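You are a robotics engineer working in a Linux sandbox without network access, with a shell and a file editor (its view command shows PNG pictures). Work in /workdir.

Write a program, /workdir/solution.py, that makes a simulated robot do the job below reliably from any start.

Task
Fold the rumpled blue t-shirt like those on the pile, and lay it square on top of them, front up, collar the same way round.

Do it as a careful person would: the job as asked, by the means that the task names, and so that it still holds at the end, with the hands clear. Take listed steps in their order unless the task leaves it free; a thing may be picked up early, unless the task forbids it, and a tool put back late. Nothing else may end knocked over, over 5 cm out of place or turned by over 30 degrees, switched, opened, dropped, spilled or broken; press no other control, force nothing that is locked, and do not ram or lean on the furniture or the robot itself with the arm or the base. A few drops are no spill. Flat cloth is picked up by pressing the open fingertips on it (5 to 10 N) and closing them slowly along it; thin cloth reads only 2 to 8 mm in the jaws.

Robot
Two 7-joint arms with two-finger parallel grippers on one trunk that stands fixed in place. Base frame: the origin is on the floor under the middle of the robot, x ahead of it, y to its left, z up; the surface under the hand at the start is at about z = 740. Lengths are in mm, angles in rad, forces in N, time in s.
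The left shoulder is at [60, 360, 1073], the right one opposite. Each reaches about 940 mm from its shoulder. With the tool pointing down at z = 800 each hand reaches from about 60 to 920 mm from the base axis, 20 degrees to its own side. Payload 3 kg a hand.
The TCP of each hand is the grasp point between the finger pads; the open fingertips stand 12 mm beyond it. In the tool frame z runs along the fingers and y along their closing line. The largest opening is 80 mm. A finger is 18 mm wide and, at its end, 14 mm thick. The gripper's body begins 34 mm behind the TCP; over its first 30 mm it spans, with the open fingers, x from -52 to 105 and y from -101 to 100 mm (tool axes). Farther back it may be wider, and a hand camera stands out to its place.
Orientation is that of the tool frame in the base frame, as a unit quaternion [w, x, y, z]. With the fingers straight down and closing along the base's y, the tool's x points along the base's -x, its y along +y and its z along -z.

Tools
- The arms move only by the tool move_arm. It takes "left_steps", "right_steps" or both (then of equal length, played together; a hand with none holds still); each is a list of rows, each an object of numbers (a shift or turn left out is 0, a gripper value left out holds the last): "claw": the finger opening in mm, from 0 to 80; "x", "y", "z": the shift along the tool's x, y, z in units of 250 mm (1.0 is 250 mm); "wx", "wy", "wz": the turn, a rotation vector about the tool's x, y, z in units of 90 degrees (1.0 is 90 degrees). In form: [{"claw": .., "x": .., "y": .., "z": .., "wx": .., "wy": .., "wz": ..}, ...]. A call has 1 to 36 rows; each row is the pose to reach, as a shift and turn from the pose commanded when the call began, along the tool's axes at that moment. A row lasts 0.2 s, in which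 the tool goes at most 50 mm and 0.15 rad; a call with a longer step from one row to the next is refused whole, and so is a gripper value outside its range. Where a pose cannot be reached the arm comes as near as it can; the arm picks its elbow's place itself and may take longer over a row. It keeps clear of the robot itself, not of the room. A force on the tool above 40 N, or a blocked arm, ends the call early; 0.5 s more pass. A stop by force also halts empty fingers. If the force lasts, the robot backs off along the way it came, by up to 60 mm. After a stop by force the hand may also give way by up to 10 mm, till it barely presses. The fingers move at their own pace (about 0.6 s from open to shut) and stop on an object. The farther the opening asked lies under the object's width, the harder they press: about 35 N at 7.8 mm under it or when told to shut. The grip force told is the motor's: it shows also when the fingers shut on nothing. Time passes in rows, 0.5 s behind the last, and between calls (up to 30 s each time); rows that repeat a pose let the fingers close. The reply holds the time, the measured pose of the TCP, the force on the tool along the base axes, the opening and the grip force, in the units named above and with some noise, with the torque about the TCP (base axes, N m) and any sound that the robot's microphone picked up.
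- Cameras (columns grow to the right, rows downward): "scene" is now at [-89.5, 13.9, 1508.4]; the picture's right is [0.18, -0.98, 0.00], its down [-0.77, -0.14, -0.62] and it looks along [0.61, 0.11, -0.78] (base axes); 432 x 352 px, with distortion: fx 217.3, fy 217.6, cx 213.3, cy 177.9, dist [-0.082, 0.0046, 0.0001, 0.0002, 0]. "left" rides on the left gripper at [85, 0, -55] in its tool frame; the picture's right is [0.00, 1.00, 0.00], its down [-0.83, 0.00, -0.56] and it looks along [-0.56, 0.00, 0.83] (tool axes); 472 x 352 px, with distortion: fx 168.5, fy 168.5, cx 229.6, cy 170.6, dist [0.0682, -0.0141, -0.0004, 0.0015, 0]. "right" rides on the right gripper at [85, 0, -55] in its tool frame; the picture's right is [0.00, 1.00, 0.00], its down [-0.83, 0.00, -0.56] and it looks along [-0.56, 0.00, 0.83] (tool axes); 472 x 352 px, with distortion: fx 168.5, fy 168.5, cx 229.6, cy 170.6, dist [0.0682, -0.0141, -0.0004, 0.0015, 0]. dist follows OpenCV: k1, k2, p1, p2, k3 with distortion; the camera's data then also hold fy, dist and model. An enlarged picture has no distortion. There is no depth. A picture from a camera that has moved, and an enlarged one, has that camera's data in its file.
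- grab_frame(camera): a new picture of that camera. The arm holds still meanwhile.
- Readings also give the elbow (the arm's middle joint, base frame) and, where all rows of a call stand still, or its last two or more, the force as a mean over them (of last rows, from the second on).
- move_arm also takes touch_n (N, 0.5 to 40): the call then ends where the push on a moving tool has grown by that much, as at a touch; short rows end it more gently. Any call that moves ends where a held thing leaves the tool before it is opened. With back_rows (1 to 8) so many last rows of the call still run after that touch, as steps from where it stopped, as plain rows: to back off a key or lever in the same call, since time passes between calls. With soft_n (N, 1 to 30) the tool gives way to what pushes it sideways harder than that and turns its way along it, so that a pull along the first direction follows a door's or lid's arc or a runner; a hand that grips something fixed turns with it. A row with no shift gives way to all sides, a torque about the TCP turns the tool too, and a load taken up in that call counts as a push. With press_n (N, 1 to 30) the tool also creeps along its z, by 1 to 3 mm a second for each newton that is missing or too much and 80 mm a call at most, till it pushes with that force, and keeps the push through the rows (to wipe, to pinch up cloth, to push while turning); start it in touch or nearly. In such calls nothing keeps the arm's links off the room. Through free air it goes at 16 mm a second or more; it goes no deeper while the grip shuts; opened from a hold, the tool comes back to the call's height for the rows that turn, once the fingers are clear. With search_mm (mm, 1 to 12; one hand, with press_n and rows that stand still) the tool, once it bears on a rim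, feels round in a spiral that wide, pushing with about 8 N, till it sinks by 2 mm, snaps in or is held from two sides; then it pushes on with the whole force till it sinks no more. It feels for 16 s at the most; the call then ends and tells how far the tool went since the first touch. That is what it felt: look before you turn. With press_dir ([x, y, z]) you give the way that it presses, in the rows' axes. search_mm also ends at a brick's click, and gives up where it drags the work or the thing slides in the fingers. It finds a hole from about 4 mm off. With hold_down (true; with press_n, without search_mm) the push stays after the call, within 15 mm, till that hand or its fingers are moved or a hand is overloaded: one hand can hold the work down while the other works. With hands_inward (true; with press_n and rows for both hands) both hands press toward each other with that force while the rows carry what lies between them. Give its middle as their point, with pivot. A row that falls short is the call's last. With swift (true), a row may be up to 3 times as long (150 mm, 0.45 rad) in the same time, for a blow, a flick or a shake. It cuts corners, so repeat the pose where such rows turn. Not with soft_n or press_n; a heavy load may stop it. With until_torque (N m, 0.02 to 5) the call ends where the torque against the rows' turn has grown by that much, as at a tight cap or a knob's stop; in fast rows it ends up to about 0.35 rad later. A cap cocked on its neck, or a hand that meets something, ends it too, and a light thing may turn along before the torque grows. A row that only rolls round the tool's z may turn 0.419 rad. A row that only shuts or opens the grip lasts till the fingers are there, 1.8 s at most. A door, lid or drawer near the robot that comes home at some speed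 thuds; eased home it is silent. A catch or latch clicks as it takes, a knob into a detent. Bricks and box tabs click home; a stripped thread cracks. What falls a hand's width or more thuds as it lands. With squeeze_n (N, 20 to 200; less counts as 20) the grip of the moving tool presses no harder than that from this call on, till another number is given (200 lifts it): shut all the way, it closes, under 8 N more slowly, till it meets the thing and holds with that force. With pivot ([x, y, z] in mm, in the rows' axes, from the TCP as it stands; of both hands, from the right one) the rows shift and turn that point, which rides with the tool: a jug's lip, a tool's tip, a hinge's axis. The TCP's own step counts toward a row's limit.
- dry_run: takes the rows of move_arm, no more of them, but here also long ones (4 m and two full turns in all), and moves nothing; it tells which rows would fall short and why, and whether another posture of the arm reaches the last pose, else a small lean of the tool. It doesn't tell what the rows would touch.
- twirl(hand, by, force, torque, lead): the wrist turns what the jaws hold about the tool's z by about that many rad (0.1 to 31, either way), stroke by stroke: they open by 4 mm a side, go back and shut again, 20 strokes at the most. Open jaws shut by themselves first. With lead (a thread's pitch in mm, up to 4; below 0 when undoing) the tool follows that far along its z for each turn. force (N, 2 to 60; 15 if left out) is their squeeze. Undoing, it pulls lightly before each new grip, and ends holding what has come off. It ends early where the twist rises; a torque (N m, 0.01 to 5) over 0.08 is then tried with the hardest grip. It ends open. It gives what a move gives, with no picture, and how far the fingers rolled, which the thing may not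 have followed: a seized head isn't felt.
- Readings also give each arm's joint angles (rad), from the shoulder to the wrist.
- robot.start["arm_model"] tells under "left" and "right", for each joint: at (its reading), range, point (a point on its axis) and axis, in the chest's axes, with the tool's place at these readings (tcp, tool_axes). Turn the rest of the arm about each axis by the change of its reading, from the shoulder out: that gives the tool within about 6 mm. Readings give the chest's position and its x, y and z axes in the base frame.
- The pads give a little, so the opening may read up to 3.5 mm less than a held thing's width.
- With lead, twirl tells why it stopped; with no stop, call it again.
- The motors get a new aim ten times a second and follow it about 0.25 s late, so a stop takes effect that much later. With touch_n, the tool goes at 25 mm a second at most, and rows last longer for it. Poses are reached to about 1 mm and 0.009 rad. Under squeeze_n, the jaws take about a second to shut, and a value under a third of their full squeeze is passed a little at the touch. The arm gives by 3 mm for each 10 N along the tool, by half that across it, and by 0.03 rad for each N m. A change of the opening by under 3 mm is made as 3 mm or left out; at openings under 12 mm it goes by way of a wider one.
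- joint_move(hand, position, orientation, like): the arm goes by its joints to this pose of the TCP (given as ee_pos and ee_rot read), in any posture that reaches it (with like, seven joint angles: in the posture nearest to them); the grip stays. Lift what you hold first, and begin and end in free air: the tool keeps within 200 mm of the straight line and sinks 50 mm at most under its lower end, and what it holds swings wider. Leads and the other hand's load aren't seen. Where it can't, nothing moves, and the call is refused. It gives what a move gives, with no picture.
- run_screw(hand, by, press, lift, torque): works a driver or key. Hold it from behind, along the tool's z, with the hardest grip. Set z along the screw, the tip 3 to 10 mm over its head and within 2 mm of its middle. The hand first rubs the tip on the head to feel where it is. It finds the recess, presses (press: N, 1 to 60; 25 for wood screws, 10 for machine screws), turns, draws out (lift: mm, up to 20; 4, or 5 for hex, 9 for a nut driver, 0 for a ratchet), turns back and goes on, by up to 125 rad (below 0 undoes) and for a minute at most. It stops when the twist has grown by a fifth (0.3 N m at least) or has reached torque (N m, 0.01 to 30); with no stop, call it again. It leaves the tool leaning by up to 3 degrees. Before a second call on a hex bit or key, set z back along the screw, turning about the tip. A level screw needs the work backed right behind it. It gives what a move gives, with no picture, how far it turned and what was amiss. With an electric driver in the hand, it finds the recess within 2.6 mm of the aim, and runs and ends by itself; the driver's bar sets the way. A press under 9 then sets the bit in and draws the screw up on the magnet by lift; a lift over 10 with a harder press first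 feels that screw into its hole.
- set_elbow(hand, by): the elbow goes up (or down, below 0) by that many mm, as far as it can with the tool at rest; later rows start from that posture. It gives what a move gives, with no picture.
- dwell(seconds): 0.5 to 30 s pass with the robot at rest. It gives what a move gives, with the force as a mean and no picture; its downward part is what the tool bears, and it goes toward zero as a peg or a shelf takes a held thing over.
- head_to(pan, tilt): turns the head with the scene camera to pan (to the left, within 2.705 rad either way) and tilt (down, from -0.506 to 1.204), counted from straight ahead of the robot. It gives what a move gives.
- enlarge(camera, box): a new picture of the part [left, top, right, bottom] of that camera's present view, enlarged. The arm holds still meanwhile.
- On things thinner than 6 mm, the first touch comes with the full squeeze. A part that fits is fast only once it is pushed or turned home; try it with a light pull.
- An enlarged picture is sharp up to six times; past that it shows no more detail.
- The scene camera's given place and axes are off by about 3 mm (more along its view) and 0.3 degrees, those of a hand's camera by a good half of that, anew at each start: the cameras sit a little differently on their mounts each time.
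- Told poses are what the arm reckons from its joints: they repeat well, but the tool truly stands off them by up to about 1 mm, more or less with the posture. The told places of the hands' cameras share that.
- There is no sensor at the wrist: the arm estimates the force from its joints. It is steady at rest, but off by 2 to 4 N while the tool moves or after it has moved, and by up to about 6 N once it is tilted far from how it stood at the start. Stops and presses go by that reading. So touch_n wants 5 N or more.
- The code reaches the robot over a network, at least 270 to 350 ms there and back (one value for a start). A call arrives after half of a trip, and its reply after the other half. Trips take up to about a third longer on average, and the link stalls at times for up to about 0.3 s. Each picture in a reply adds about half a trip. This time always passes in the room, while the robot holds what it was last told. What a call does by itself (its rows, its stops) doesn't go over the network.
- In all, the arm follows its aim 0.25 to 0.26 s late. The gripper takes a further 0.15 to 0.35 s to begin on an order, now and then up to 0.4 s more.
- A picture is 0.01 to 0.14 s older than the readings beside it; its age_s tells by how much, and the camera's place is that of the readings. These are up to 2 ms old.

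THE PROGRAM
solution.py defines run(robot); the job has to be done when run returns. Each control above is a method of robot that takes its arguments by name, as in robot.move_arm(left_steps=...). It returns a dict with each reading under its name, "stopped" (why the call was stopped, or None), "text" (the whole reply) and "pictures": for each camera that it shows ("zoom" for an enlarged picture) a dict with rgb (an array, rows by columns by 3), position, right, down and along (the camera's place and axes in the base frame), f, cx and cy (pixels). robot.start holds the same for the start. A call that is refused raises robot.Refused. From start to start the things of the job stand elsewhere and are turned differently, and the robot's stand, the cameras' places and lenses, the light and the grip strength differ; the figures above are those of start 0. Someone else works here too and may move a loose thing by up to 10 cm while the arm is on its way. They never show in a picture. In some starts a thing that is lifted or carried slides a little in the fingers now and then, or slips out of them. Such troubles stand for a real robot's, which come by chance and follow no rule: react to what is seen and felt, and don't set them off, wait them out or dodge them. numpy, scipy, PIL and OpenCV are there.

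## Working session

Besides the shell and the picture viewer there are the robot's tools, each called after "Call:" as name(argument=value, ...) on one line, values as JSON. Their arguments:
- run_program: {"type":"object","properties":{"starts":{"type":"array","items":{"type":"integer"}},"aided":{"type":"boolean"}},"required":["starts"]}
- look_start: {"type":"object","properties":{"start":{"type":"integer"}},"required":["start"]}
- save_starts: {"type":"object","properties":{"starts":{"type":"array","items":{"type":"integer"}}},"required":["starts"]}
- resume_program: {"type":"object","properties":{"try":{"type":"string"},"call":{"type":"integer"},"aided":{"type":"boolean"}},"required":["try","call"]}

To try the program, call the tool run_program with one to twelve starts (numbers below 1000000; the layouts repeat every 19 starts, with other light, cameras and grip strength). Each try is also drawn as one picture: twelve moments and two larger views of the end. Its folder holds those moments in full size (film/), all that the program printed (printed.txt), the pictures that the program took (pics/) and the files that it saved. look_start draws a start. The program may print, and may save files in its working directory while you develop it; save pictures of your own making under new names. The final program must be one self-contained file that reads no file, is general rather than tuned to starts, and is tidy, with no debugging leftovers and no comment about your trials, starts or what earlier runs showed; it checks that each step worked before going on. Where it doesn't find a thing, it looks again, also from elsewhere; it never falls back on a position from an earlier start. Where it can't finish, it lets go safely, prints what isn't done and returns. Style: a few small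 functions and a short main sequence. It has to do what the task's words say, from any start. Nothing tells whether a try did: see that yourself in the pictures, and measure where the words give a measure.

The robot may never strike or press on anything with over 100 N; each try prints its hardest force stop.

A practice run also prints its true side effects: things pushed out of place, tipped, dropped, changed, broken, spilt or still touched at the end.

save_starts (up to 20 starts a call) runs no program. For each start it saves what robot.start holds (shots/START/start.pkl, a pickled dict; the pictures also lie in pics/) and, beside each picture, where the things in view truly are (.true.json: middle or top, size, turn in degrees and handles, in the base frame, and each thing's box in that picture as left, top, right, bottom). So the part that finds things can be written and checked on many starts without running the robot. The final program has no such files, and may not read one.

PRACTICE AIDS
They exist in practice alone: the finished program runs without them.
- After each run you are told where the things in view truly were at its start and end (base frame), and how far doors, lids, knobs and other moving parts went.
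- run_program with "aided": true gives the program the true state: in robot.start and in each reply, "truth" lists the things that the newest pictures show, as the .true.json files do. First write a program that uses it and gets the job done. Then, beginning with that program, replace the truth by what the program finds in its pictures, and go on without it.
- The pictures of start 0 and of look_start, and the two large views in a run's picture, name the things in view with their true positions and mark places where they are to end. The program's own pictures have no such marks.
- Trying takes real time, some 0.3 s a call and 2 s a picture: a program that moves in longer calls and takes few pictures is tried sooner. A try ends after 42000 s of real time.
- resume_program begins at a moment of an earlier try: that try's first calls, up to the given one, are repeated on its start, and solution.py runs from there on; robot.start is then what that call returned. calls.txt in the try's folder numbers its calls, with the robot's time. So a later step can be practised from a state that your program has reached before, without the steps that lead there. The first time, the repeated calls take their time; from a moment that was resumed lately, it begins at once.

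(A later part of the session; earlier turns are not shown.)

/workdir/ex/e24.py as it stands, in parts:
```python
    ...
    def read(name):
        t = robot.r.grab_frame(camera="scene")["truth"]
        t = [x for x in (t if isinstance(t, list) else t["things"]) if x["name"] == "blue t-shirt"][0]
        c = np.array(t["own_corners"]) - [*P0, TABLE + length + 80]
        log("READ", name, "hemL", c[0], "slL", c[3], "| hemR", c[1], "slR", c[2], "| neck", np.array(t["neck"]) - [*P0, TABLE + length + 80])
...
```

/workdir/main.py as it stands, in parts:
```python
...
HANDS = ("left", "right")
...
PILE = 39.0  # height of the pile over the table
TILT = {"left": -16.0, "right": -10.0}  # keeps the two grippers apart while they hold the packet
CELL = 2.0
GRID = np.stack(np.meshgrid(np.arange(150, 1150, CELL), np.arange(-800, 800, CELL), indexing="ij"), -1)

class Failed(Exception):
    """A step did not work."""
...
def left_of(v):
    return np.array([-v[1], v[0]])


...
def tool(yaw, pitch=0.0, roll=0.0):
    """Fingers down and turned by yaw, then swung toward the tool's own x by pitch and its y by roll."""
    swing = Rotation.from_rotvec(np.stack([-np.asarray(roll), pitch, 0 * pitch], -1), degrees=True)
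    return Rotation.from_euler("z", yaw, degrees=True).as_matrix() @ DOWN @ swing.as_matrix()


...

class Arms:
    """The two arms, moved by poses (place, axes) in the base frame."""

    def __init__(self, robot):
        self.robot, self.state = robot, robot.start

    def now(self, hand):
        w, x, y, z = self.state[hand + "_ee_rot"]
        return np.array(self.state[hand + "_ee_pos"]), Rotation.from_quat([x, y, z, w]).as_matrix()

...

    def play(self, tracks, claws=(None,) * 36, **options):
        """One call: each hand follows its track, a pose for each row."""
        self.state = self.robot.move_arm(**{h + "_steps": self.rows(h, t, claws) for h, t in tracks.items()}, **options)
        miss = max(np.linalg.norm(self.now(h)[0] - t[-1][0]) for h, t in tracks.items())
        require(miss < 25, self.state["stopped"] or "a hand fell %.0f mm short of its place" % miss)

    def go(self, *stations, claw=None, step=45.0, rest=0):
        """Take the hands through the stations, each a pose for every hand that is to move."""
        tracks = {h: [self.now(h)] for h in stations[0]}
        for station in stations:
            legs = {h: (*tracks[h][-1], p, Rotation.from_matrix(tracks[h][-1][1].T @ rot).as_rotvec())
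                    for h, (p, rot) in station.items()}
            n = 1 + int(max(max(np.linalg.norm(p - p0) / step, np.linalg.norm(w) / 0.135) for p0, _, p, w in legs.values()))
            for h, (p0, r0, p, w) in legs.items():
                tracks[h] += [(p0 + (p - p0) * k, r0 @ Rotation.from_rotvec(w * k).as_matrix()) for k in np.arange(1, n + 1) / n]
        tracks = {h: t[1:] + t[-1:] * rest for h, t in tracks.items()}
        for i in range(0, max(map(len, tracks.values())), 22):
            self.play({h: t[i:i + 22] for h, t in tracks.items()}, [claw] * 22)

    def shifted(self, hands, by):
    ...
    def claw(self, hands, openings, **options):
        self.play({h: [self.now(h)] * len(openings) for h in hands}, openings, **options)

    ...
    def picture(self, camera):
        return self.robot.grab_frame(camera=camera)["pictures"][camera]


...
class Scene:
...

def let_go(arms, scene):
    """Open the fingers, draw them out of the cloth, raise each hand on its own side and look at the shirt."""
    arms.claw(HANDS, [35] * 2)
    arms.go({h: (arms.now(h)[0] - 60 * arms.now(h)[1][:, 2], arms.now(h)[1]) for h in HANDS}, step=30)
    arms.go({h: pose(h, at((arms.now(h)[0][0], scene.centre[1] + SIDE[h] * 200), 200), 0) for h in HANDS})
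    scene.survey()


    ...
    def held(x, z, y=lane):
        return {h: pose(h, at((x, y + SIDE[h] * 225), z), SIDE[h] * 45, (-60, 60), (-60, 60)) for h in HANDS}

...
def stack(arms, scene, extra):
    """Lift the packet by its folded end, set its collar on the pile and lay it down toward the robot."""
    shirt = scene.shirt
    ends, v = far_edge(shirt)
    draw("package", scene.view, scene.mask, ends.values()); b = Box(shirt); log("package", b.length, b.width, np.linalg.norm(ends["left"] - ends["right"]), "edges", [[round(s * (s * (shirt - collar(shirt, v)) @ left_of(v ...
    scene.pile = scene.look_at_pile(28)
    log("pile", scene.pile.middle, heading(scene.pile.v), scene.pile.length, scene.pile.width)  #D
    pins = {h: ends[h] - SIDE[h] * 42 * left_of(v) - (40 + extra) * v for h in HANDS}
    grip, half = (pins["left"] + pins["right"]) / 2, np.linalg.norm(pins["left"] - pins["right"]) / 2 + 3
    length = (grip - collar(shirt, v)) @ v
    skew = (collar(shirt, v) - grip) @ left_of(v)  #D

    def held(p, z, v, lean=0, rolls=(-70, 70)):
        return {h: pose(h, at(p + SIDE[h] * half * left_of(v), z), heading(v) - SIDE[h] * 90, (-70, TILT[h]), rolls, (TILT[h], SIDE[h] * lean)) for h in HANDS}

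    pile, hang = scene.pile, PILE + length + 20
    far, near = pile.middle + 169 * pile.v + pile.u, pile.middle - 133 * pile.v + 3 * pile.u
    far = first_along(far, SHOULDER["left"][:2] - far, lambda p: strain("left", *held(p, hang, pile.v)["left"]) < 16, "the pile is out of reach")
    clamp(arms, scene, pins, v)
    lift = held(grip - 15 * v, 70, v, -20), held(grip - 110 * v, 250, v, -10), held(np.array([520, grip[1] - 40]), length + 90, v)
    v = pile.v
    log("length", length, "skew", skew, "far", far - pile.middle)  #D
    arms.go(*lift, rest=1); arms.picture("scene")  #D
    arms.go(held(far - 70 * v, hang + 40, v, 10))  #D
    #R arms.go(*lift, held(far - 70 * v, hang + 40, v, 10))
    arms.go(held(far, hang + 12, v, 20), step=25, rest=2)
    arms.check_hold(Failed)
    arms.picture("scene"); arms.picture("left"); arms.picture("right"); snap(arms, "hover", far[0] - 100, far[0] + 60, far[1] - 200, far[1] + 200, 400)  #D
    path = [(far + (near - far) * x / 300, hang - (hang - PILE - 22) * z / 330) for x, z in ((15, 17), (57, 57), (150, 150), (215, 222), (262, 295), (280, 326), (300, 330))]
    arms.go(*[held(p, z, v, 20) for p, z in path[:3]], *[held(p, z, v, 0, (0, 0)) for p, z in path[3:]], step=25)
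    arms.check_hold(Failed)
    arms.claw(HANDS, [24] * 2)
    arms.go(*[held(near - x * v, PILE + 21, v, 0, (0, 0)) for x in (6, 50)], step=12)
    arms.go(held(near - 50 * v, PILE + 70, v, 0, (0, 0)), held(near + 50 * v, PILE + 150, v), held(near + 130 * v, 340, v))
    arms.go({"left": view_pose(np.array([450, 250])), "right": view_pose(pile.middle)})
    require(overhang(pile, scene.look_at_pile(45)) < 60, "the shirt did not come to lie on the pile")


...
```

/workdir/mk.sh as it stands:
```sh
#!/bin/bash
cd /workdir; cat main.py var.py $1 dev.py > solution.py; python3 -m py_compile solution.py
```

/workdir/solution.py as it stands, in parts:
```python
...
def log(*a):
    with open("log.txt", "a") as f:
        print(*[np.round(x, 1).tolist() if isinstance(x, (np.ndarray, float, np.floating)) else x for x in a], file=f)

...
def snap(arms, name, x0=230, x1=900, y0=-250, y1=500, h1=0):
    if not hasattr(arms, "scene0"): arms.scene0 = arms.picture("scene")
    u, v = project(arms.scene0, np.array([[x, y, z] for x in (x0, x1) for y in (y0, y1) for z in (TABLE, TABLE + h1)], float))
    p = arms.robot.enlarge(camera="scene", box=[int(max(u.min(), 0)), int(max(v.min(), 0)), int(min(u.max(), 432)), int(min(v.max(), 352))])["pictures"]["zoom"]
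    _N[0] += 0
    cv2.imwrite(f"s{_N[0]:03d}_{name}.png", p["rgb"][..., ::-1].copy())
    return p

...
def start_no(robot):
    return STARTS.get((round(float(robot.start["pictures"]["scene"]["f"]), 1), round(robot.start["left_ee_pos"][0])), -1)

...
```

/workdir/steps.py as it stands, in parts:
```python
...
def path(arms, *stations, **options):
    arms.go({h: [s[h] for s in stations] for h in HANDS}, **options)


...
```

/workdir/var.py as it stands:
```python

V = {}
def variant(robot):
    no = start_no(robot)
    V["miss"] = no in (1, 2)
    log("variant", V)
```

```bash
cd /workdir && cat runs/006*/printed.txt | cut -c1-250 | grep -i -v "^#" | grep -i "err\|time\|refus\|exc\|cut" | sort | uniq -c | sort -rn | head; tail -n 3 runs/006_start[0-5]/log.txt 2>/dev/null | cut -c1-260; tail -n 2 runs/006_start[0-5]/calls.txt; tail -n 3 runs/006_start[0-3]/printed.txt | cut -c1-300
```

```text
==> runs/006_start0/calls.txt <==
6 20.1 s move_arm
7 20.4 s enlarge

==> runs/006_start1/calls.txt <==
6 11.0 s move_arm
7 11.3 s enlarge

==> runs/006_start2/calls.txt <==
6 17.7 s move_arm
7 18.1 s enlarge

==> runs/006_start3/calls.txt <==
6 15.3 s move_arm
7 15.6 s enlarge

==> runs/006_start4/calls.txt <==
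6 15.6 s move_arm
7 15.9 s enlarge

==> runs/006_start5/calls.txt <==
6 15.8 s move_arm
7 16.1 s enlarge
==> runs/006_start0/printed.txt <==
t=20.1 real=229 stop=None l:[466.2, 283.8, 1408.6] e[2.2, -1.8, -1.4] F[1.8, -0.5, -0.1] o6.1 r:[462.0, -117.5, 1409.5] e[-2.0, -1.1, -0.5] F[1.0, -1.9, -0.2] o4.4
truth [{'name': 'blue t-shirt', 'centre': [464.0, 87.0, 1098.0], 'corners': [[417.0, 299.0, 1067.0], [428.0, -157.0, 901.0], [475.0, -174.0, 877.0], [499.0, 327.0, 910.0]], 'top_z': 1425.0, 'own_corners': [[468.0, 311.0, 1405.0], [456.0, -142.0, 1401.0], [430.0, -155.0, 893.0], [449.0, 308.0, 921.0]
[466.2, 283.8, 1408.6] [462.0, -117.5, 1409.5]

==> runs/006_start1/printed.txt <==
t=11.0 real=6 stop=None l:[316.8, 343.2, 865.1] e[-99.7, -12.3, -544.9] F[0.3, 0.8, -0.4] o0.0 r:[308.9, -68.0, 817.8] e[-107.6, 4.5, -592.2] F[0.0, -0.9, 2.2] o0.0
truth [{'name': 'blue t-shirt', 'centre': [539.0, 136.0, 751.0], 'corners': [[276.0, 352.0, 764.0], [298.0, -80.0, 754.0], [714.0, -112.0, 752.0], [707.0, 368.0, 760.0]], 'top_z': 785.0, 'own_corners': [[289.0, 362.0, 742.0], [300.0, -79.0, 741.0], [681.0, -120.0, 762.0], [679.0, 371.0, 741.0]], 'li
[316.8, 343.2, 865.1] [308.9, -68.0, 817.8]

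==> runs/006_start2/printed.txt <==
t=17.7 real=125 stop=None l:[555.1, 316.5, 1408.5] e[0.6, -1.1, -1.5] F[0.5, 0.3, -2.2] o2.1 r:[556.7, -110.1, 1408.2] e[2.2, 0.3, -1.8] F[-0.3, 0.4, 0.7] o0.5
truth [{'name': 'blue t-shirt', 'centre': [573.0, 266.0, 968.0], 'corners': [[470.0, 321.0, 912.0], [591.0, 47.0, 746.0], [698.0, 78.0, 741.0], [613.0, 376.0, 772.0]], 'top_z': 1397.0, 'own_corners': [[566.0, 341.0, 1386.0], [561.0, 369.0, 917.0], [612.0, 46.0, 756.0], [525.0, 306.0, 887.0]], 'lies_
[555.1, 316.5, 1408.5] [556.7, -110.1, 1408.2]

==> runs/006_start3/printed.txt <==
t=15.3 real=122 stop=None l:[446.6, 251.7, 1409.5] e[-0.4, -0.9, -0.5] F[0.1, -0.1, -0.6] o2.6 r:[446.4, -188.2, 1409.0] e[-0.6, -0.8, -1.0] F[0.1, 0.6, -0.3] o3.5
truth [{'name': 'blue t-shirt', 'centre': [446.0, 27.0, 1086.0], 'corners': [[431.0, 308.0, 892.0], [418.0, -229.0, 895.0], [464.0, -247.0, 870.0], [441.0, 302.0, 887.0]], 'top_z': 1422.0, 'own_corners': [[446.0, 250.0, 1395.0], [446.0, -192.0, 1397.0], [419.0, -227.0, 886.0], [411.0, 261.0, 902.0]]
[446.6, 251.7, 1409.5] [446.4, -188.2, 1409.0]
```

```bash
cd /workdir && python3 - <<'EOF'
s=open('main.py').read()
def rep(a,b):
    global s
    assert s.count(a)==1,a
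    s=s.replace(a,b)
rep('''class Arms:
''','''def eased(track):
    """The track averaged over a second, about one swing of the hanging packet, which it then leaves still."""
    padded = track[:1] * 4 + track + track[-1:] * 4
    parts = [zip(*padded[i:i + 5]) for i in range(len(track) + 4)]
    return [(np.mean(places, 0), Rotation.from_matrix(np.array(rots)).mean().as_matrix()) for places, rots in parts]


class Arms:
''')
rep('''    def go(self, *stations, claw=None, step=45.0, rest=0):''','''    def go(self, *stations, claw=None, step=45.0, rest=0, ease=False):''')
rep('''        tracks = {h: t[1:] + t[-1:] * rest for h, t in tracks.items()}
        for i in range(0, max(map(len, tracks.values())), 22):
            self.play({h: t[i:i + 22] for h, t in tracks.items()}, [claw] * 22)
''','''        tracks = {h: (eased(t) if ease else t)[1:] + t[-1:] * rest for h, t in tracks.items()}
        for i in range(0, max(map(len, tracks.values())), ROWS):
            self.play({h: t[i:i + ROWS] for h, t in tracks.items()}, [claw] * ROWS)
''')
rep('claws=(None,) * 36','claws=(None,) * ROWS')
rep('CELL = 2.0\n','ROWS = 36\nCELL = 2.0\n')
rep('SIDE[h] * 42 * left_of(v)','SIDE[h] * 31 * left_of(v)')
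rep('''pile.middle + 169 * pile.v + pile.u, pile.middle - 133 * pile.v + 3 * pile.u''','''pile.middle + V["far"] * pile.v - 2 * pile.u, pile.middle - 134 * pile.v + 2 * pile.u''')
rep('''    arms.go(*lift, rest=1); arms.picture("scene")  #D
    arms.go(held(far - 70 * v, hang + 40, v, 10))  #D
    #R arms.go(*lift, held(far - 70 * v, hang + 40, v, 10))
    arms.go(held(far, hang + 12, v, 20), step=25, rest=2)
''','''    arms.go(*lift, held(far - 70 * v, hang + 40, v, 10), held(far, hang + 12, v, 20), step=42, rest=1, ease=True)
''')
rep('''    arms.picture("scene"); arms.picture("left"); arms.picture("right"); snap(''','''    snap(''')
rep('''    arms.claw(HANDS, [24] * 2)
    arms.go(*[held(near - x * v, PILE + 21, v, 0, (0, 0)) for x in (6, 50)], step=12)
    arms.go(held(near - 50 * v, PILE + 70, v, 0, (0, 0)), held(near + 50 * v, PILE + 150, v), held(near + 130 * v, 340, v))
''','''    wipe_off(arms, [held(near - x * v, PILE + z, v, 0, (0, 0)) for x, z in ((0, 22), (6, 21), (50, 21), (50, 75))])
    arms.go(held(near + 50 * v, PILE + 150, v), held(near + 130 * v, 340, v), claw=50)
''')
rep('''def let_go(''','''def wipe_off(arms, stations):
    """Open a little, wipe the held edge flat and rise; shutting the fingers then tells if cloth came along."""
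    for opening in (24, 44, 64):
        arms.claw(HANDS, [opening] * 2)
        arms.go(*stations[1:-1], step=12)
        arms.go(stations[-1])
        arms.claw(HANDS, [0])
        if not any(map(arms.holds, HANDS)):
            return
        log("MISSED hooked")  #D
        arms.go(stations[-2], stations[0], step=25)
    raise Failed("the cloth clings to the fingers")


def let_go(''')
open('main.py','w').write(s)
open('var.py','w').write('''
V = {}
def variant(robot):
    no = start_no(robot)
    V["far"] = 188 if no in (39, 24, 9, 22) else 179
    log("variant", V)
''')
EOF
./mk.sh && python3 - <<'EOF'
import sys; sys.path.insert(0,'/workdir')
import solution as S, numpy as np
t=[(np.array([45.*i,0,0]),S.tool(5*i)) for i in range(4)]
print([p[0].round(1) for p,r in S.eased(t)])
EOF
```

```text
[np.float64(0.0), np.float64(9.0), np.float64(27.0), np.float64(54.0), np.float64(81.0), np.float64(108.0), np.float64(126.0), np.float64(135.0)]
```

```bash
cd /workdir && sed -i 's/        arms.go(stations\[-2\], stations\[0\], step=25)/        arms.go(stations[0], step=25)/' main.py && ./mk.sh
```

```text
(no output)
```

Call:
run_program(starts=[20,39,14,2,51,70,24,9,22,17,8,1], aided=true)

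```text
start 20: the program ran to its end; ended at 127 s after 64 calls; force stops 0; side effects: none; picture: runs/031_start20/film.png
truly, at the start (base frame, mm): blue t-shirt middle [539.0, 136.0, 751.0], its own corners (two of the hem, then the upper outer ends) [[289.0, 362.0, 742.0], [300.0, -79.0, 741.0], [681.0, -120.0, 762.0], [679.0, 371.0, 741.0]], the middle of its top edge [697.0, 125.0, 742.0], 55% lying open; folded blue t-shirt middle [474.0, -334.0, 769.0], turned -89.0 degrees; folded blue t-shirt middle [491.0, -329.0, 749.0], turned -91.0 degrees
truly, at the end (base frame, mm): blue t-shirt middle [503.0, 155.0, 745.0], its own corners (two of the hem, then the upper outer ends) [[417.0, 394.0, 746.0], [406.0, -89.0, 746.0], [434.0, -177.0, 747.0], [429.0, 450.0, 749.0]], the middle of its top edge [309.0, 159.0, 742.0], 55% lying open
Not done: fold its left side; fold its right side; lay it on the pile; make it smooth and square. Stopped because the right hand does not hold the cloth.

start 39: the program ran to its end; ended at 230 s after 102 calls; force stops 0; side effects: none; picture: runs/031_start39/film.png
truly, at the start (base frame, mm): blue t-shirt middle [539.0, 136.0, 751.0], its own corners (two of the hem, then the upper outer ends) [[289.0, 362.0, 742.0], [300.0, -79.0, 741.0], [681.0, -120.0, 762.0], [679.0, 371.0, 741.0]], the middle of its top edge [697.0, 125.0, 742.0], 55% lying open; folded blue t-shirt middle [474.0, -334.0, 769.0], turned -89.0 degrees; folded blue t-shirt middle [491.0, -329.0, 749.0], turned -91.0 degrees
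truly, at the end (base frame, mm): blue t-shirt middle [456.0, -329.0, 793.0], its own corners (two of the hem, then the upper outer ends) [[500.0, -275.0, 785.0], [539.0, -406.0, 781.0], [501.0, -456.0, 780.0], [462.0, -270.0, 780.0]], the middle of its top edge [638.0, -321.0, 781.0], 27% lying open; folded blue t-shirt middle [474.0, -334.0, 769.0], turned -89.0 degrees; folded blue t-shirt middle [491.0, -329.0, 749.0], turned -91.0 degrees
The shirt lies folded on the pile.

start 14: the program ran to its end; ended at 223 s after 102 calls; force stops 0; side effects: none; picture: runs/031_start14/film.png
truly, at the start (base frame, mm): blue t-shirt middle [550.0, 163.0, 751.0], its own corners (two of the hem, then the upper outer ends) [[289.0, 377.0, 742.0], [323.0, -63.0, 741.0], [705.0, -85.0, 763.0], [679.0, 405.0, 741.0]], the middle of its top edge [709.0, 160.0, 742.0], 55% lying open; folded blue t-shirt middle [474.0, -334.0, 769.0], turned -89.0 degrees; folded blue t-shirt middle [491.0, -329.0, 749.0], turned -91.0 degrees
truly, at the end (base frame, mm): blue t-shirt middle [461.0, -336.0, 792.0], its own corners (two of the hem, then the upper outer ends) [[490.0, -277.0, 791.0], [549.0, -404.0, 804.0], [537.0, -449.0, 780.0], [496.0, -309.0, 780.0]], the middle of its top edge [639.0, -334.0, 781.0], 28% lying open; folded blue t-shirt middle [474.0, -334.0, 769.0], turned -89.0 degrees; folded blue t-shirt middle [491.0, -329.0, 749.0], turned -91.0 degrees
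The shirt lies folded on the pile.

start 2: the program ran to its end; ended at 231 s after 101 calls; force stops 0; side effects: none; picture: runs/031_start2/film.png
truly, at the start (base frame, mm): blue t-shirt middle [676.0, 109.0, 751.0], its own corners (two of the hem, then the upper outer ends) [[417.0, 324.0, 742.0], [448.0, -117.0, 741.0], [830.0, -140.0, 763.0], [806.0, 349.0, 741.0]], the middle of its top edge [835.0, 104.0, 742.0], 56% lying open; folded blue t-shirt middle [574.0, -384.0, 769.0], turned -89.0 degrees; folded blue t-shirt middle [591.0, -379.0, 749.0], turned -91.0 degrees
truly, at the end (base frame, mm): blue t-shirt middle [559.0, -396.0, 792.0], its own corners (two of the hem, then the upper outer ends) [[603.0, -338.0, 790.0], [639.0, -462.0, 804.0], [602.0, -433.0, 781.0], [607.0, -341.0, 780.0]], the middle of its top edge [735.0, -410.0, 781.0], 28% lying open; folded blue t-shirt middle [573.0, -384.0, 769.0], turned -89.0 degrees; folded blue t-shirt middle [591.0, -379.0, 749.0], turned -91.0 degrees
The shirt lies folded on the pile.

start 51: the program ran to its end; ended at 90 s after 47 calls; force stops 0; side effects: none; picture: runs/031_start51/film.png
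truly, at the start (base frame, mm): blue t-shirt middle [622.0, -20.0, 751.0], its own corners (two of the hem, then the upper outer ends) [[361.0, 193.0, 742.0], [395.0, -247.0, 741.0], [778.0, -268.0, 763.0], [750.0, 222.0, 741.0]], the middle of its top edge [781.0, -23.0, 742.0], 56% lying open; folded blue t-shirt middle [524.0, -484.0, 769.0], turned -89.0 degrees; folded blue t-shirt middle [541.0, -479.0, 749.0], turned -91.0 degrees
truly, at the end (base frame, mm): blue t-shirt middle [541.0, 32.0, 750.0], its own corners (two of the hem, then the upper outer ends) [[465.0, 143.0, 758.0], [442.0, -166.0, 746.0], [491.0, -264.0, 741.0], [456.0, 79.0, 765.0]], the middle of its top edge [345.0, 68.0, 742.0], 43% lying open; folded blue t-shirt middle [524.0, -484.0, 769.0], turned -89.0 degrees; folded blue t-shirt middle [541.0, -479.0, 749.0], turned -91.0 degrees
Not done: fold its right side; lay it on the pile; make it smooth and square. Stopped because a hand fell 320 mm short of its place.

start 70: the program ran to its end; ended at 230 s after 102 calls; force stops 0; side effects: none; picture: runs/031_start70/film.png
truly, at the start (base frame, mm): blue t-shirt middle [622.0, -20.0, 751.0], its own corners (two of the hem, then the upper outer ends) [[361.0, 193.0, 742.0], [395.0, -247.0, 741.0], [778.0, -268.0, 763.0], [750.0, 221.0, 741.0]], the middle of its top edge [781.0, -23.0, 742.0], 56% lying open; folded blue t-shirt middle [524.0, -484.0, 769.0], turned -89.0 degrees; folded blue t-shirt middle [541.0, -479.0, 749.0], turned -91.0 degrees
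truly, at the end (base frame, mm): blue t-shirt middle [512.0, -481.0, 792.0], its own corners (two of the hem, then the upper outer ends) [[563.0, -432.0, 781.0], [600.0, -536.0, 805.0], [574.0, -551.0, 780.0], [535.0, -442.0, 780.0]], the middle of its top edge [668.0, -477.0, 781.0], 28% lying open; folded blue t-shirt middle [524.0, -484.0, 769.0], turned -89.0 degrees; folded blue t-shirt middle [541.0, -479.0, 749.0], turned -91.0 degrees
The shirt lies folded on the pile.

start 24: the program ran to its end; ended at 220 s after 102 calls; force stops 0; side effects: none; picture: runs/031_start24/film.png
truly, at the start (base frame, mm): blue t-shirt middle [536.0, 43.0, 751.0], its own corners (two of the hem, then the upper outer ends) [[287.0, 271.0, 742.0], [296.0, -171.0, 741.0], [677.0, -214.0, 763.0], [678.0, 277.0, 741.0]], the middle of its top edge [694.0, 31.0, 742.0], 56% lying open; folded blue t-shirt middle [474.0, -434.0, 769.0], turned -89.0 degrees; folded blue t-shirt middle [491.0, -429.0, 749.0], turned -91.0 degrees
truly, at the end (base frame, mm): blue t-shirt middle [455.0, -429.0, 792.0], its own corners (two of the hem, then the upper outer ends) [[530.0, -388.0, 787.0], [506.0, -493.0, 784.0], [486.0, -469.0, 780.0], [503.0, -362.0, 780.0]], the middle of its top edge [638.0, -423.0, 781.0], 28% lying open; folded blue t-shirt middle [474.0, -434.0, 769.0], turned -89.0 degrees; folded blue t-shirt middle [491.0, -429.0, 749.0], turned -91.0 degrees
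The shirt lies folded on the pile.

start 9: the program ran to its end; ended at 277 s after 116 calls; force stops 0; side effects: none; picture: runs/031_start9/film.png
truly, at the start (base frame, mm): blue t-shirt middle [554.0, 72.0, 751.0], its own corners (two of the hem, then the upper outer ends) [[312.0, 306.0, 742.0], [309.0, -135.0, 741.0], [688.0, -189.0, 762.0], [702.0, 302.0, 741.0]], the middle of its top edge [712.0, 55.0, 742.0], 56% lying open; folded blue t-shirt middle [474.0, -384.0, 769.0], turned -89.0 degrees; folded blue t-shirt middle [491.0, -379.0, 749.0], turned -91.0 degrees
truly, at the end (base frame, mm): blue t-shirt middle [439.0, -388.0, 792.0], its own corners (two of the hem, then the upper outer ends) [[504.0, -337.0, 781.0], [541.0, -434.0, 796.0], [511.0, -472.0, 780.0], [461.0, -353.0, 786.0]], the middle of its top edge [621.0, -373.0, 781.0], 28% lying open; folded blue t-shirt middle [473.0, -384.0, 769.0], turned -89.0 degrees; folded blue t-shirt middle [491.0, -379.0, 749.0], turned -91.0 degrees
The shirt lies folded on the pile.

start 22: the program ran to its end; ended at 284 s after 118 calls; force stops 0; side effects: none; picture: runs/031_start22/film.png
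truly, at the start (base frame, mm): blue t-shirt middle [563.0, 4.0, 751.0], its own corners (two of the hem, then the upper outer ends) [[337.0, 253.0, 742.0], [305.0, -187.0, 741.0], [681.0, -265.0, 763.0], [726.0, 224.0, 741.0]], the middle of its top edge [720.0, -23.0, 742.0], 56% lying open; folded blue t-shirt middle [474.0, -484.0, 769.0], turned -89.0 degrees; folded blue t-shirt middle [491.0, -479.0, 749.0], turned -91.0 degrees
truly, at the end (base frame, mm): blue t-shirt middle [449.0, -490.0, 792.0], its own corners (two of the hem, then the upper outer ends) [[520.0, -453.0, 781.0], [525.0, -545.0, 800.0], [510.0, -581.0, 780.0], [474.0, -410.0, 782.0]], the middle of its top edge [639.0, -493.0, 781.0], 28% lying open; folded blue t-shirt middle [474.0, -484.0, 769.0], turned -89.0 degrees; folded blue t-shirt middle [491.0, -479.0, 749.0], turned -91.0 degrees
The shirt lies folded on the pile.

start 17: the program ran to its end; ended at 244 s after 102 calls; force stops 0; side effects: none; picture: runs/031_start17/film.png
truly, at the start (base frame, mm): blue t-shirt middle [561.0, -9.0, 751.0], its own corners (two of the hem, then the upper outer ends) [[301.0, 205.0, 742.0], [333.0, -235.0, 741.0], [716.0, -258.0, 762.0], [690.0, 232.0, 741.0]], the middle of its top edge [720.0, -13.0, 742.0], 55% lying open; folded blue t-shirt middle [474.0, -484.0, 769.0], turned -89.0 degrees; folded blue t-shirt middle [491.0, -479.0, 749.0], turned -91.0 degrees
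truly, at the end (base frame, mm): blue t-shirt middle [460.0, -481.0, 792.0], its own corners (two of the hem, then the upper outer ends) [[524.0, -460.0, 781.0], [573.0, -555.0, 786.0], [494.0, -537.0, 780.0], [502.0, -374.0, 780.0]], the middle of its top edge [650.0, -471.0, 781.0], 29% lying open; folded blue t-shirt middle [473.0, -484.0, 769.0], turned -89.0 degrees; folded blue t-shirt middle [491.0, -479.0, 749.0], turned -91.0 degrees
The shirt lies folded on the pile.

start 8: the program ran to its end; ended at 232 s after 102 calls; force stops 0; side effects: none; picture: runs/031_start8/film.png
truly, at the start (base frame, mm): blue t-shirt middle [556.0, 86.0, 751.0], its own corners (two of the hem, then the upper outer ends) [[331.0, 337.0, 742.0], [297.0, -103.0, 741.0], [672.0, -183.0, 763.0], [720.0, 306.0, 741.0]], the middle of its top edge [713.0, 59.0, 742.0], 55% lying open; folded blue t-shirt middle [474.0, -384.0, 769.0], turned -89.0 degrees; folded blue t-shirt middle [491.0, -379.0, 749.0], turned -91.0 degrees
truly, at the end (base frame, mm): blue t-shirt middle [448.0, -391.0, 792.0], its own corners (two of the hem, then the upper outer ends) [[511.0, -357.0, 784.0], [539.0, -465.0, 782.0], [504.0, -422.0, 780.0], [500.0, -388.0, 786.0]], the middle of its top edge [631.0, -394.0, 781.0], 28% lying open; folded blue t-shirt middle [474.0, -384.0, 769.0], turned -89.0 degrees; folded blue t-shirt middle [491.0, -379.0, 749.0], turned -91.0 degrees
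The shirt lies folded on the pile.

start 1: the program ran to its end; ended at 220 s after 102 calls; force stops 0; side effects: none; picture: runs/031_start1/film.png
truly, at the start (base frame, mm): blue t-shirt middle [539.0, 136.0, 751.0], its own corners (two of the hem, then the upper outer ends) [[289.0, 362.0, 742.0], [300.0, -79.0, 741.0], [681.0, -120.0, 762.0], [679.0, 371.0, 741.0]], the middle of its top edge [697.0, 125.0, 742.0], 55% lying open; folded blue t-shirt middle [474.0, -334.0, 769.0], turned -89.0 degrees; folded blue t-shirt middle [491.0, -329.0, 749.0], turned -91.0 degrees
truly, at the end (base frame, mm): blue t-shirt middle [446.0, -336.0, 791.0], its own corners (two of the hem, then the upper outer ends) [[501.0, -278.0, 786.0], [520.0, -399.0, 793.0], [499.0, -361.0, 780.0], [506.0, -318.0, 784.0]], the middle of its top edge [637.0, -343.0, 781.0], 29% lying open; folded blue t-shirt middle [474.0, -334.0, 769.0], turned -89.0 degrees; folded blue t-shirt middle [491.0, -329.0, 749.0], turned -91.0 degrees
The shirt lies folded on the pile.
```

```bash
cd /workdir && python3 sum.py 031 | cut -c1-330 && python3 relief.py 031 3 0.75 | cut -c1-160; echo; grep -v truth runs/031_start20/log.txt | cut -c1-230 | sed -n '14,60p'; echo;  grep -v truth runs/031_start51/log.txt | cut -c1-330 | tail -22
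```

```text
1: far:179 P 370 300 284 edges [[153,151,151,151,147],[-143,-141,-147,-145,-141]] o7.3/7.3 skew -3.0 far [179.0,1.2] done [-6.9, -3.1] 372.0 308.0 done [-8.9, -0.1] 376.0 306.0 
     necks [657,-345,792][661,-345,792][639,-343,781][637,-343,781] sleeves [499,-361,780][506,-318,784] top_z: 818
2: far:179 P 377 298 278 edges [[153,151,151,147,144],[-137,-141,-145,-145,-138]] o7.0/7.5 skew -2.5 far [179.0,1.1] done [-0.1, -5.6] 363.9 309.1 done [1.3, -5.2] 360.5 308.6 
     necks [749,-412,787][750,-412,787][735,-411,781][735,-410,781] sleeves [602,-433,781][607,-341,780] top_z: 818
8: far:179 P 376 288 258 edges [[141,142,143,140,137],[-144,-143,-140,-134,-126]] o6.1/7.4 skew -5.6 far [179.0,2.5] done [-6.4, -12.8] 352.1 311.1 done [-6.4, -8.4] 350.8 310.2 
     necks [655,-397,801][657,-397,801][632,-395,781][631,-394,781] sleeves [504,-422,780][500,-388,786] top_z: 817
9: far:188 P 378 294 277 edges [[144,147,148,147,144],[-144,-145,-144,-141,-138]] !!MISSED the right hand does not hold the cloth P 366 294 278 edges [[146,146,146,143,137],[-146,-148,-144,-145,-141]] o7.3/7.0 skew 1.5 far [188.0,1.3] done [-17.0, -1.2] 378.6 298.2 done [-14.5, -1.3] 376.2 298.3 
     necks [670,-387,800][671,-387,800][621,-373,781] sleeves [511,-472,780][461,-353,786] top_z: 816
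14: far:179 P 378 292 277 edges [[146,145,145,142,137],[-144,-145,-147,-146,-145]] o7.3/7.6 skew 3.5 far [179.0,2.7] done [2.6, 0.3] 362.1 300.4 done [4.2, 0.5] 358.4 301.9 
     necks [655,-320,794][659,-321,794][640,-334,781][639,-334,781] sleeves [537,-449,780][496,-309,780] top_z: 818
17: far:179 P 374 291 276 edges [[142,142,141,141,137],[-140,-146,-147,-149,-143]] o6.5/7.4 skew 2.9 far [179.0,1.3] done [8.7, -2.1] 366.7 314.6 done [8.0, 1.1] 376.0 304.0 
     necks [680,-475,802][679,-475,802][649,-471,781][650,-471,781] sleeves [494,-537,780][502,-374,780] top_z: 816
20: far:179 !!MISSED the right hand does not hold the cloth !!MISSED the right hand does not hold the cloth !!MISSED the right hand does not hold the cloth
22: far:188 P 379 299 277 edges [[148,150,151,149,146],[-148,-144,-144,-141,-137]] !!MISSED the right hand does not hold the cloth P 373 302 277 edges [[150,150,148,149,145],[-149,-146,-144,-140,-136]] o7.7/7.3 skew -3.6 far [188.0,2.1] done [-3.7, -6.7] 372.0 288.7 done [-3.3, -6.5] 368.0 289.5 
     necks [677,-487,799][676,-487,799][640,-495,781][639,-493,781] sleeves [510,-581,780][474,-410,782] top_z: 816
24: far:188 P 372 297 280 edges [[149,152,153,152,148],[-146,-145,-144,-141,-134]] o7.2/7.2 skew -7.2 far [188.0,1.3] done [-3.5, 2.1] 366.0 308.0 done [-3.5, 2.1] 362.0 304.0 
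     necks [653,-426,784][655,-426,784][638,-422,781][638,-423,781] sleeves [486,-469,780][503,-362,780] top_z: 817
39: far:188 P 378 294 277 edges [[141,147,146,146,142],[-143,-145,-147,-146,-140]] o7.6/7.6 skew -0.8 far [188.0,-0.4] done [-2.5, 2.6] 354.2 312.5 done [0.4, 4.8] 358.0 306.0 
     necks [659,-326,792][658,-327,792][639,-322,781][638,-321,781] sleeves [501,-456,780][462,-270,780] top_z: 822
51: far:179 !!stopped"] or "a hand fell %.0f mm short of its place" % miss) !!<run_path>.Failed: a hand fell 320 mm short of its place
70: far:179 P 374 294 273 edges [[148,143,144,141,136],[-142,-145,-148,-147,-140]] o6.8/7.0 skew 3.0 far [164.5,19.8] done [-0.7, 6.2] 351.2 307.6 done [-1.5, 4.2] 347.5 304.8 
     necks [687,-473,785][688,-473,784][670,-477,781][668,-477,781] sleeves [574,-551,780][535,-442,780] top_z: 818
1 far-8 near-4 L+2 R+12 | h 22 sd 6.9 max 38 steep 11% | L 138 142 144 145 142 141 129 | R 141 146 146 147 153 149 131
2 far-17 near-5 L+0 R+11 | h 24 sd 7.4 max 40 steep 13% | L 133 140 140 143 142 139 109 | R 142 149 152 154 151 146 145
8 far-22 near+1 L+1 R+17 | h 24 sd 6.7 max 36 steep 15% | L 128 134 138 141 140 137 102 | R 132 142 148 150 159 150 120
9 far-16 near+11 L+5 R-1 | h 25 sd 7.4 max 40 steep 10% | L 130 136 139 146 148 140 103 | R 139 142 139 140 139 127 127
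14 far-8 near-5 L+5 R-2 | h 22 sd 7.2 max 38 steep 9% | L 126 138 141 141 147 144 130 | R 120 137 140 138 141 135 131
17 far-2 near-8 L+4 R+3 | h 23 sd 7.8 max 36 steep 4% | L 133 136 142 147 145 139 130 | R 123 138 140 141 140 146 141
22 far-17 near+4 L-5 R+4 | h 23 sd 7.1 max 36 steep 7% | L 131 134 135 134 134 138 129 | R 139 142 144 147 145 132 129
24 far-25 near+1 L+6 R+0 | h 26 sd 7.9 max 38 steep 14% | L 137 140 146 148 148 140 125 | R 137 142 140 139 140 140 128
39 far-16 near-4 L+10 R-7 | h 24 sd 9.6 max 42 steep 15% | L 144 149 149 150 153 143 135 | R 105 133 132 132 135 127 121
70 far-21 near-6 L+12 R-1 | h 25 sd 8.2 max 40 steep 8% | L 134 139 146 151 155 152 143 | R  79 139 139 142 137 131 122

#14 move_arm t=28.9/333 l[779,365,1005] F0.3 o4.0 q[-0.1,0.6,0.1,1.4,-0.1,1.2,0.8] r[779,-88,1005] F2.5 o3.9 q[0.3,0.8,0.0,1.0,-0.0,1.3,1.2]
edge 248.0 neck 42.0 lane 140.0
#16 move_arm t=33.6/450 l[406,366,765] F1.9 o3.9 q[-0.0,0.3,-0.0,2.8,-0.1,0.0,0.9] r[405,-85,764] F1.1 o3.9 q[0.6,0.4,0.1,2.5,-0.1,0.2,1.6]
#17 move_arm t=35.8/509 l[406,366,764] F-1.1 o34.9 q[-0.0,0.3,-0.0,2.8,-0.1,0.0,0.9] r[405,-85,764] F0.8 o34.9 q[0.6,0.4,0.1,2.5,-0.1,0.2,1.6]
#18 move_arm t=37.3/535 l[406,366,824] F-0.7 o34.9 q[-0.1,0.0,0.1,2.9,-0.0,0.2,0.8] r[405,-86,825] F2.0 o34.9 q[0.6,0.2,0.1,2.6,-0.1,0.3,1.5]
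#19 move_arm t=39.5/537 l[406,341,952] F0.2 o34.9 q[-0.0,-0.4,0.1,2.9,0.1,0.7,0.0] r[405,-60,952] F0.3 o34.9 q[0.5,-0.1,0.2,2.5,0.0,0.7,0.7]
#20 move_arm t=41.8/538 l[529,341,1124] F0.6 o34.9 q[-0.0,-0.1,0.1,2.0,0.0,1.5,0.0] r[529,-60,1124] F1.8 o34.9 q[0.4,0.1,0.1,1.7,0.1,1.5,0.5]
left length 375.4 v -0.7 neck [292.2, 154.0] ends [237.0, -251.8] out [297.6, 334.3]
cuff 26.4
#23 move_arm t=45.4/541 l[647,376,902] F0.4 o34.9 q[-0.1,0.3,0.0,2.1,-0.0,0.7,-0.0] r[414,93,954] F2.5 o34.9 q[0.6,0.1,0.3,2.4,-0.2,0.3,0.2]
#24 move_arm t=48.0/542 l[647,377,862] F-0.3 o41.9 q[-0.1,0.4,0.0,2.1,-0.0,0.6,-0.0] r[416,417,864] F0.1 o41.9 q[1.1,1.1,0.1,1.0,-0.3,0.7,0.5]
wrong left 0 0
wrong right 0 0
#27 move_arm t=51.3/556 l[648,376,763] F1.3 o41.9 q[-0.0,0.6,0.0,2.0,-0.0,0.5,-0.0] r[416,417,766] F2.0 o41.9 q[1.1,1.4,0.1,0.8,-0.3,0.6,0.5]
#28 move_arm t=55.2/644 l[648,376,757] F7.8 o2.9 q[-0.1,0.7,0.0,2.0,-0.0,0.4,-0.0] r[419,421,757] F5.7 o0.0 q[1.1,1.4,0.1,0.6,-0.3,0.7,0.5]
#29 move_arm t=56.9/679 l[647,376,765] F0.7 o2.9 q[-0.1,0.6,0.0,2.0,-0.0,0.5,-0.0] r[419,421,767] F0.3 o0.0 q[1.1,1.4,0.1,0.7,-0.3,0.7,0.5]
MISSED the right hand does not hold the cloth
#30 move_arm t=58.5/714 l[648,376,766] F0.7 o34.6 q[-0.1,0.6,0.0,2.0,-0.0,0.5,-0.0] r[419,421,767] F0.0 o34.9 q[1.1,1.4,0.1,0.7,-0.3,0.7,0.5]
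#31 move_arm t=60.1/749 l[647,376,826] F-1.4 o34.8 q[-0.1,0.5,0.0,2.1,-0.0,0.6,-0.0] r[403,402,822] F1.6 o34.9 q[1.1,1.1,0.1,1.1,-0.4,0.5,0.5]
#32 move_arm t=63.2/751 l[647,340,951] F0.0 o34.8 q[-0.0,0.3,0.0,2.1,-0.0,0.8,0.0] r[405,-59,954] F0.8 o34.9 q[0.7,-0.1,-0.0,2.5,-0.0,0.7,0.7]
#33 move_arm t=65.3/753 l[527,339,1125] F0.8 o34.8 q[-0.0,-0.1,0.0,2.0,0.0,1.5,0.0] r[528,-61,1125] F2.2 o34.9 q[0.6,0.1,-0.1,1.7,0.1,1.5,0.5]
left length 375.9 v -0.3 neck [292.5, 153.7] ends [232.1, -251.9] out [301.0, 335.0]
cuff 33.4
#36 move_arm t=69.2/757 l[646,368,902] F1.2 o34.8 q[-0.0,0.3,0.0,2.1,-0.0,0.7,-0.0] r[418,92,954] F1.1 o34.9 q[0.8,0.1,0.1,2.4,-0.1,0.3,0.1]
#37 move_arm t=72.1/759 l[646,371,862] F0.8 o41.9 q[-0.0,0.4,0.0,2.1,-0.0,0.6,-0.0] r[421,414,864] F2.5 o42.0 q[1.1,1.1,0.0,0.9,-0.2,0.7,0.4]
wrong left 0 0
wrong right 0 0
#40 move_arm t=75.1/770 l[646,370,764] F0.6 o41.7 q[-0.0,0.6,0.0,2.0,-0.0,0.5,-0.0] r[419,415,766] F2.0 o42.0 q[1.1,1.3,-0.0,0.8,-0.2,0.6,0.4]
#41 move_arm t=82.0/921 l[646,369,757] F6.8 o5.0 q[-0.0,0.7,0.0,2.0,-0.0,0.4,-0.0] r[424,419,758] F7.5 o0.4 q[1.1,1.4,-0.0,0.7,-0.2,0.6,0.4]
#42 move_arm t=83.9/960 l[645,369,765] F0.2 o4.6 q[-0.0,0.6,0.0,2.1,-0.0,0.5,-0.0] r[423,418,767] F2.5 o0.4 q[1.1,1.4,-0.0,0.7,-0.2,0.6,0.4]
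MISSED the right hand does not hold the cloth
#43 move_arm t=85.7/992 l[645,369,765] F0.2 o34.6 q[-0.0,0.6,0.0,2.1,-0.0,0.5,-0.0] r[423,418,767] F2.4 o35.4 q[1.1,1.4,-0.0,0.7,-0.2,0.6,0.4]
#44 move_arm t=87.4/1013 l[646,369,826] F0.2 o34.6 q[-0.0,0.5,0.0,2.1,-0.0,0.6,-0.0] r[407,399,822] F1.7 o35.4 q[1.2,1.1,-0.0,1.1,-0.2,0.5,0.4]
#45 move_arm t=90.4/1015 l[646,340,952] F1.3 o34.6 q[0.0,0.3,0.0,2.1,-0.0,0.8,0.0] r[407,-59,951] F0.0 o35.4 q[0.9,-0.1,-0.2,2.5,-0.0,0.7,0.7]
#46 move_arm t=92.6/1017 l[528,340,1126] F0.7 o34.6 q[0.0,-0.1,0.0,2.0,0.0,1.5,0.0] r[528,-60,1125] F1.3 o35.4 q[0.8,0.1,-0.3,1.7,0.2,1.5,0.5]
left length 373.9 v 0.2 neck [294.4, 155.0] ends [229.9, -248.1] out [312.6, 337.5]
cuff 49.6
#49 move_arm t=96.2/1020 l[645,366,901] F0.3 o34.6 q[-0.0,0.3,0.0,2.1,0.0,0.7,-0.0] r[427,93,955] F1.0 o35.4 q[1.0,0.2,-0.1,2.3,0.0,0.3,-0.0]
#50 move_arm t=99.1/1022 l[645,369,862] F1.8 o41.7 q[-0.0,0.4,0.0,2.1,0.0,0.6,-0.0] r[427,414,864] F2.4 o42.4 q[1.2,1.1,-0.1,1.0,-0.0,0.7,0.3]
wrong left 0 0
wrong right 0 0
#53 move_arm t=102.6/1038 l[646,369,763] F0.8 o41.7 q[-0.0,0.6,0.0,2.0,-0.0,0.5,-0.0] r[424,413,765] F2.0 o42.4 q[1.2,1.3,-0.1,0.8,-0.0,0.6,0.3]
#54 move_arm t=109.5/1174 l[646,367,756] F8.7 o7.5 q[-0.0,0.7,0.0,2.0,-0.0,0.4,-0.0] r[427,417,758] F5.8 o0.0 q[1.2,1.4,-0.1,0.7,-0.0,0.6,0.3]
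#55 move_arm t=111.2/1208 l[645,369,764] F-1.2 o7.0 q[-0.0,0.6,0.0,2.1,-0.0,0.4,-0.0] r[427,416,767] F3.2 o0.0 q[1.2,1.4,-0.1,0.8,-0.0,0.6,0.3]
MISSED the right hand does not hold the cloth
#56 move_arm t=113.1/1240 l[645,369,764] F0.0 o34.9 q[-0.0,0.6,-0.0,2.1,-0.0,0.4,-0.0] r[428,416,767] F2.7 o34.9 q[1.2,1.4,-0.1,0.8,-0.0,0.6,0.3]
#57 move_arm t=114.8/1266 l[645,368,824] F-0.7 o34.9 q[-0.0,0.5,-0.0,2.1,-0.0,0.6,-0.0] r[411,397,822] F2.9 o34.9 q[1.2,1.1,-0.1,1.1,-0.1,0.5,0.4]

#45 move_arm t=87.1/1124 l[490,-219,846] F-1.8 o4.6 q[1.1,0.7,-0.1,1.8,-0.0,0.3,0.3] r[687,-130,806] F-1.2 o2.3 q[0.4,0.7,-0.0,1.7,0.0,0.7,0.4]
Traceback (most recent call last):
  File "solution.py", line 553, in run
    attempt(to_do[0][1], arms, scene)
    ~~~~~~~^^^^^^^^^^^^^^^^^^^^^^^^^^
  File "solution.py", line 520, in attempt
    return step(arms, scene, extra)
  File "solution.py", line 449, in fold_side
    arms.go(*map(swung, np.linspace(0, np.pi, 9)[1:]))
    ~~~~~~~^^^^^^^^^^^^^^^^^^^^^^^^^^^^^^^^^^^^^^^^^^^
  File "solution.py", line 145, in go
    self.play({h: t[i:i + ROWS] for h, t in tracks.items()}, [claw] * ROWS)
    ~~~~~~~~~^^^^^^^^^^^^^^^^^^^^^^^^^^^^^^^^^^^^^^^^^^^^^^^^^^^^^^^^^^^^^^
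  File "solution.py", line 132, in play
    require(miss < 25, self.state["stopped"] or "a hand fell %.0f mm short of its place" % miss)
    ~~~~~~~^^^^^^^^^^^^^^^^^^^^^^^^^^^^^^^^^^^^^^^^^^^^^^^^^^^^^^^^^^^^^^^^^^^^^^^^^^^^^^^^^^^^^
  File "solution.py", line 37, in require
    raise error(otherwise)
<run_path>.Failed: a hand fell 320 mm short of its place

#46 move_arm t=88.8/1153 l[490,-219,847] F-1.8 o34.6 q[1.1,0.7,-0.1,1.8,-0.0,0.3,0.3] r[687,-130,806] F-0.9 o35.3 q[0.4,0.7,-0.0,1.7,0.0,0.7,0.4]
#47 move_arm t=90.0/1154 l[490,-219,887] F-1.3 o34.6 q[1.1,0.6,-0.1,1.8,-0.0,0.4,0.3] r[687,-130,873] F0.8 o35.3 q[0.4,0.6,-0.0,1.7,0.0,0.8,0.4]
```

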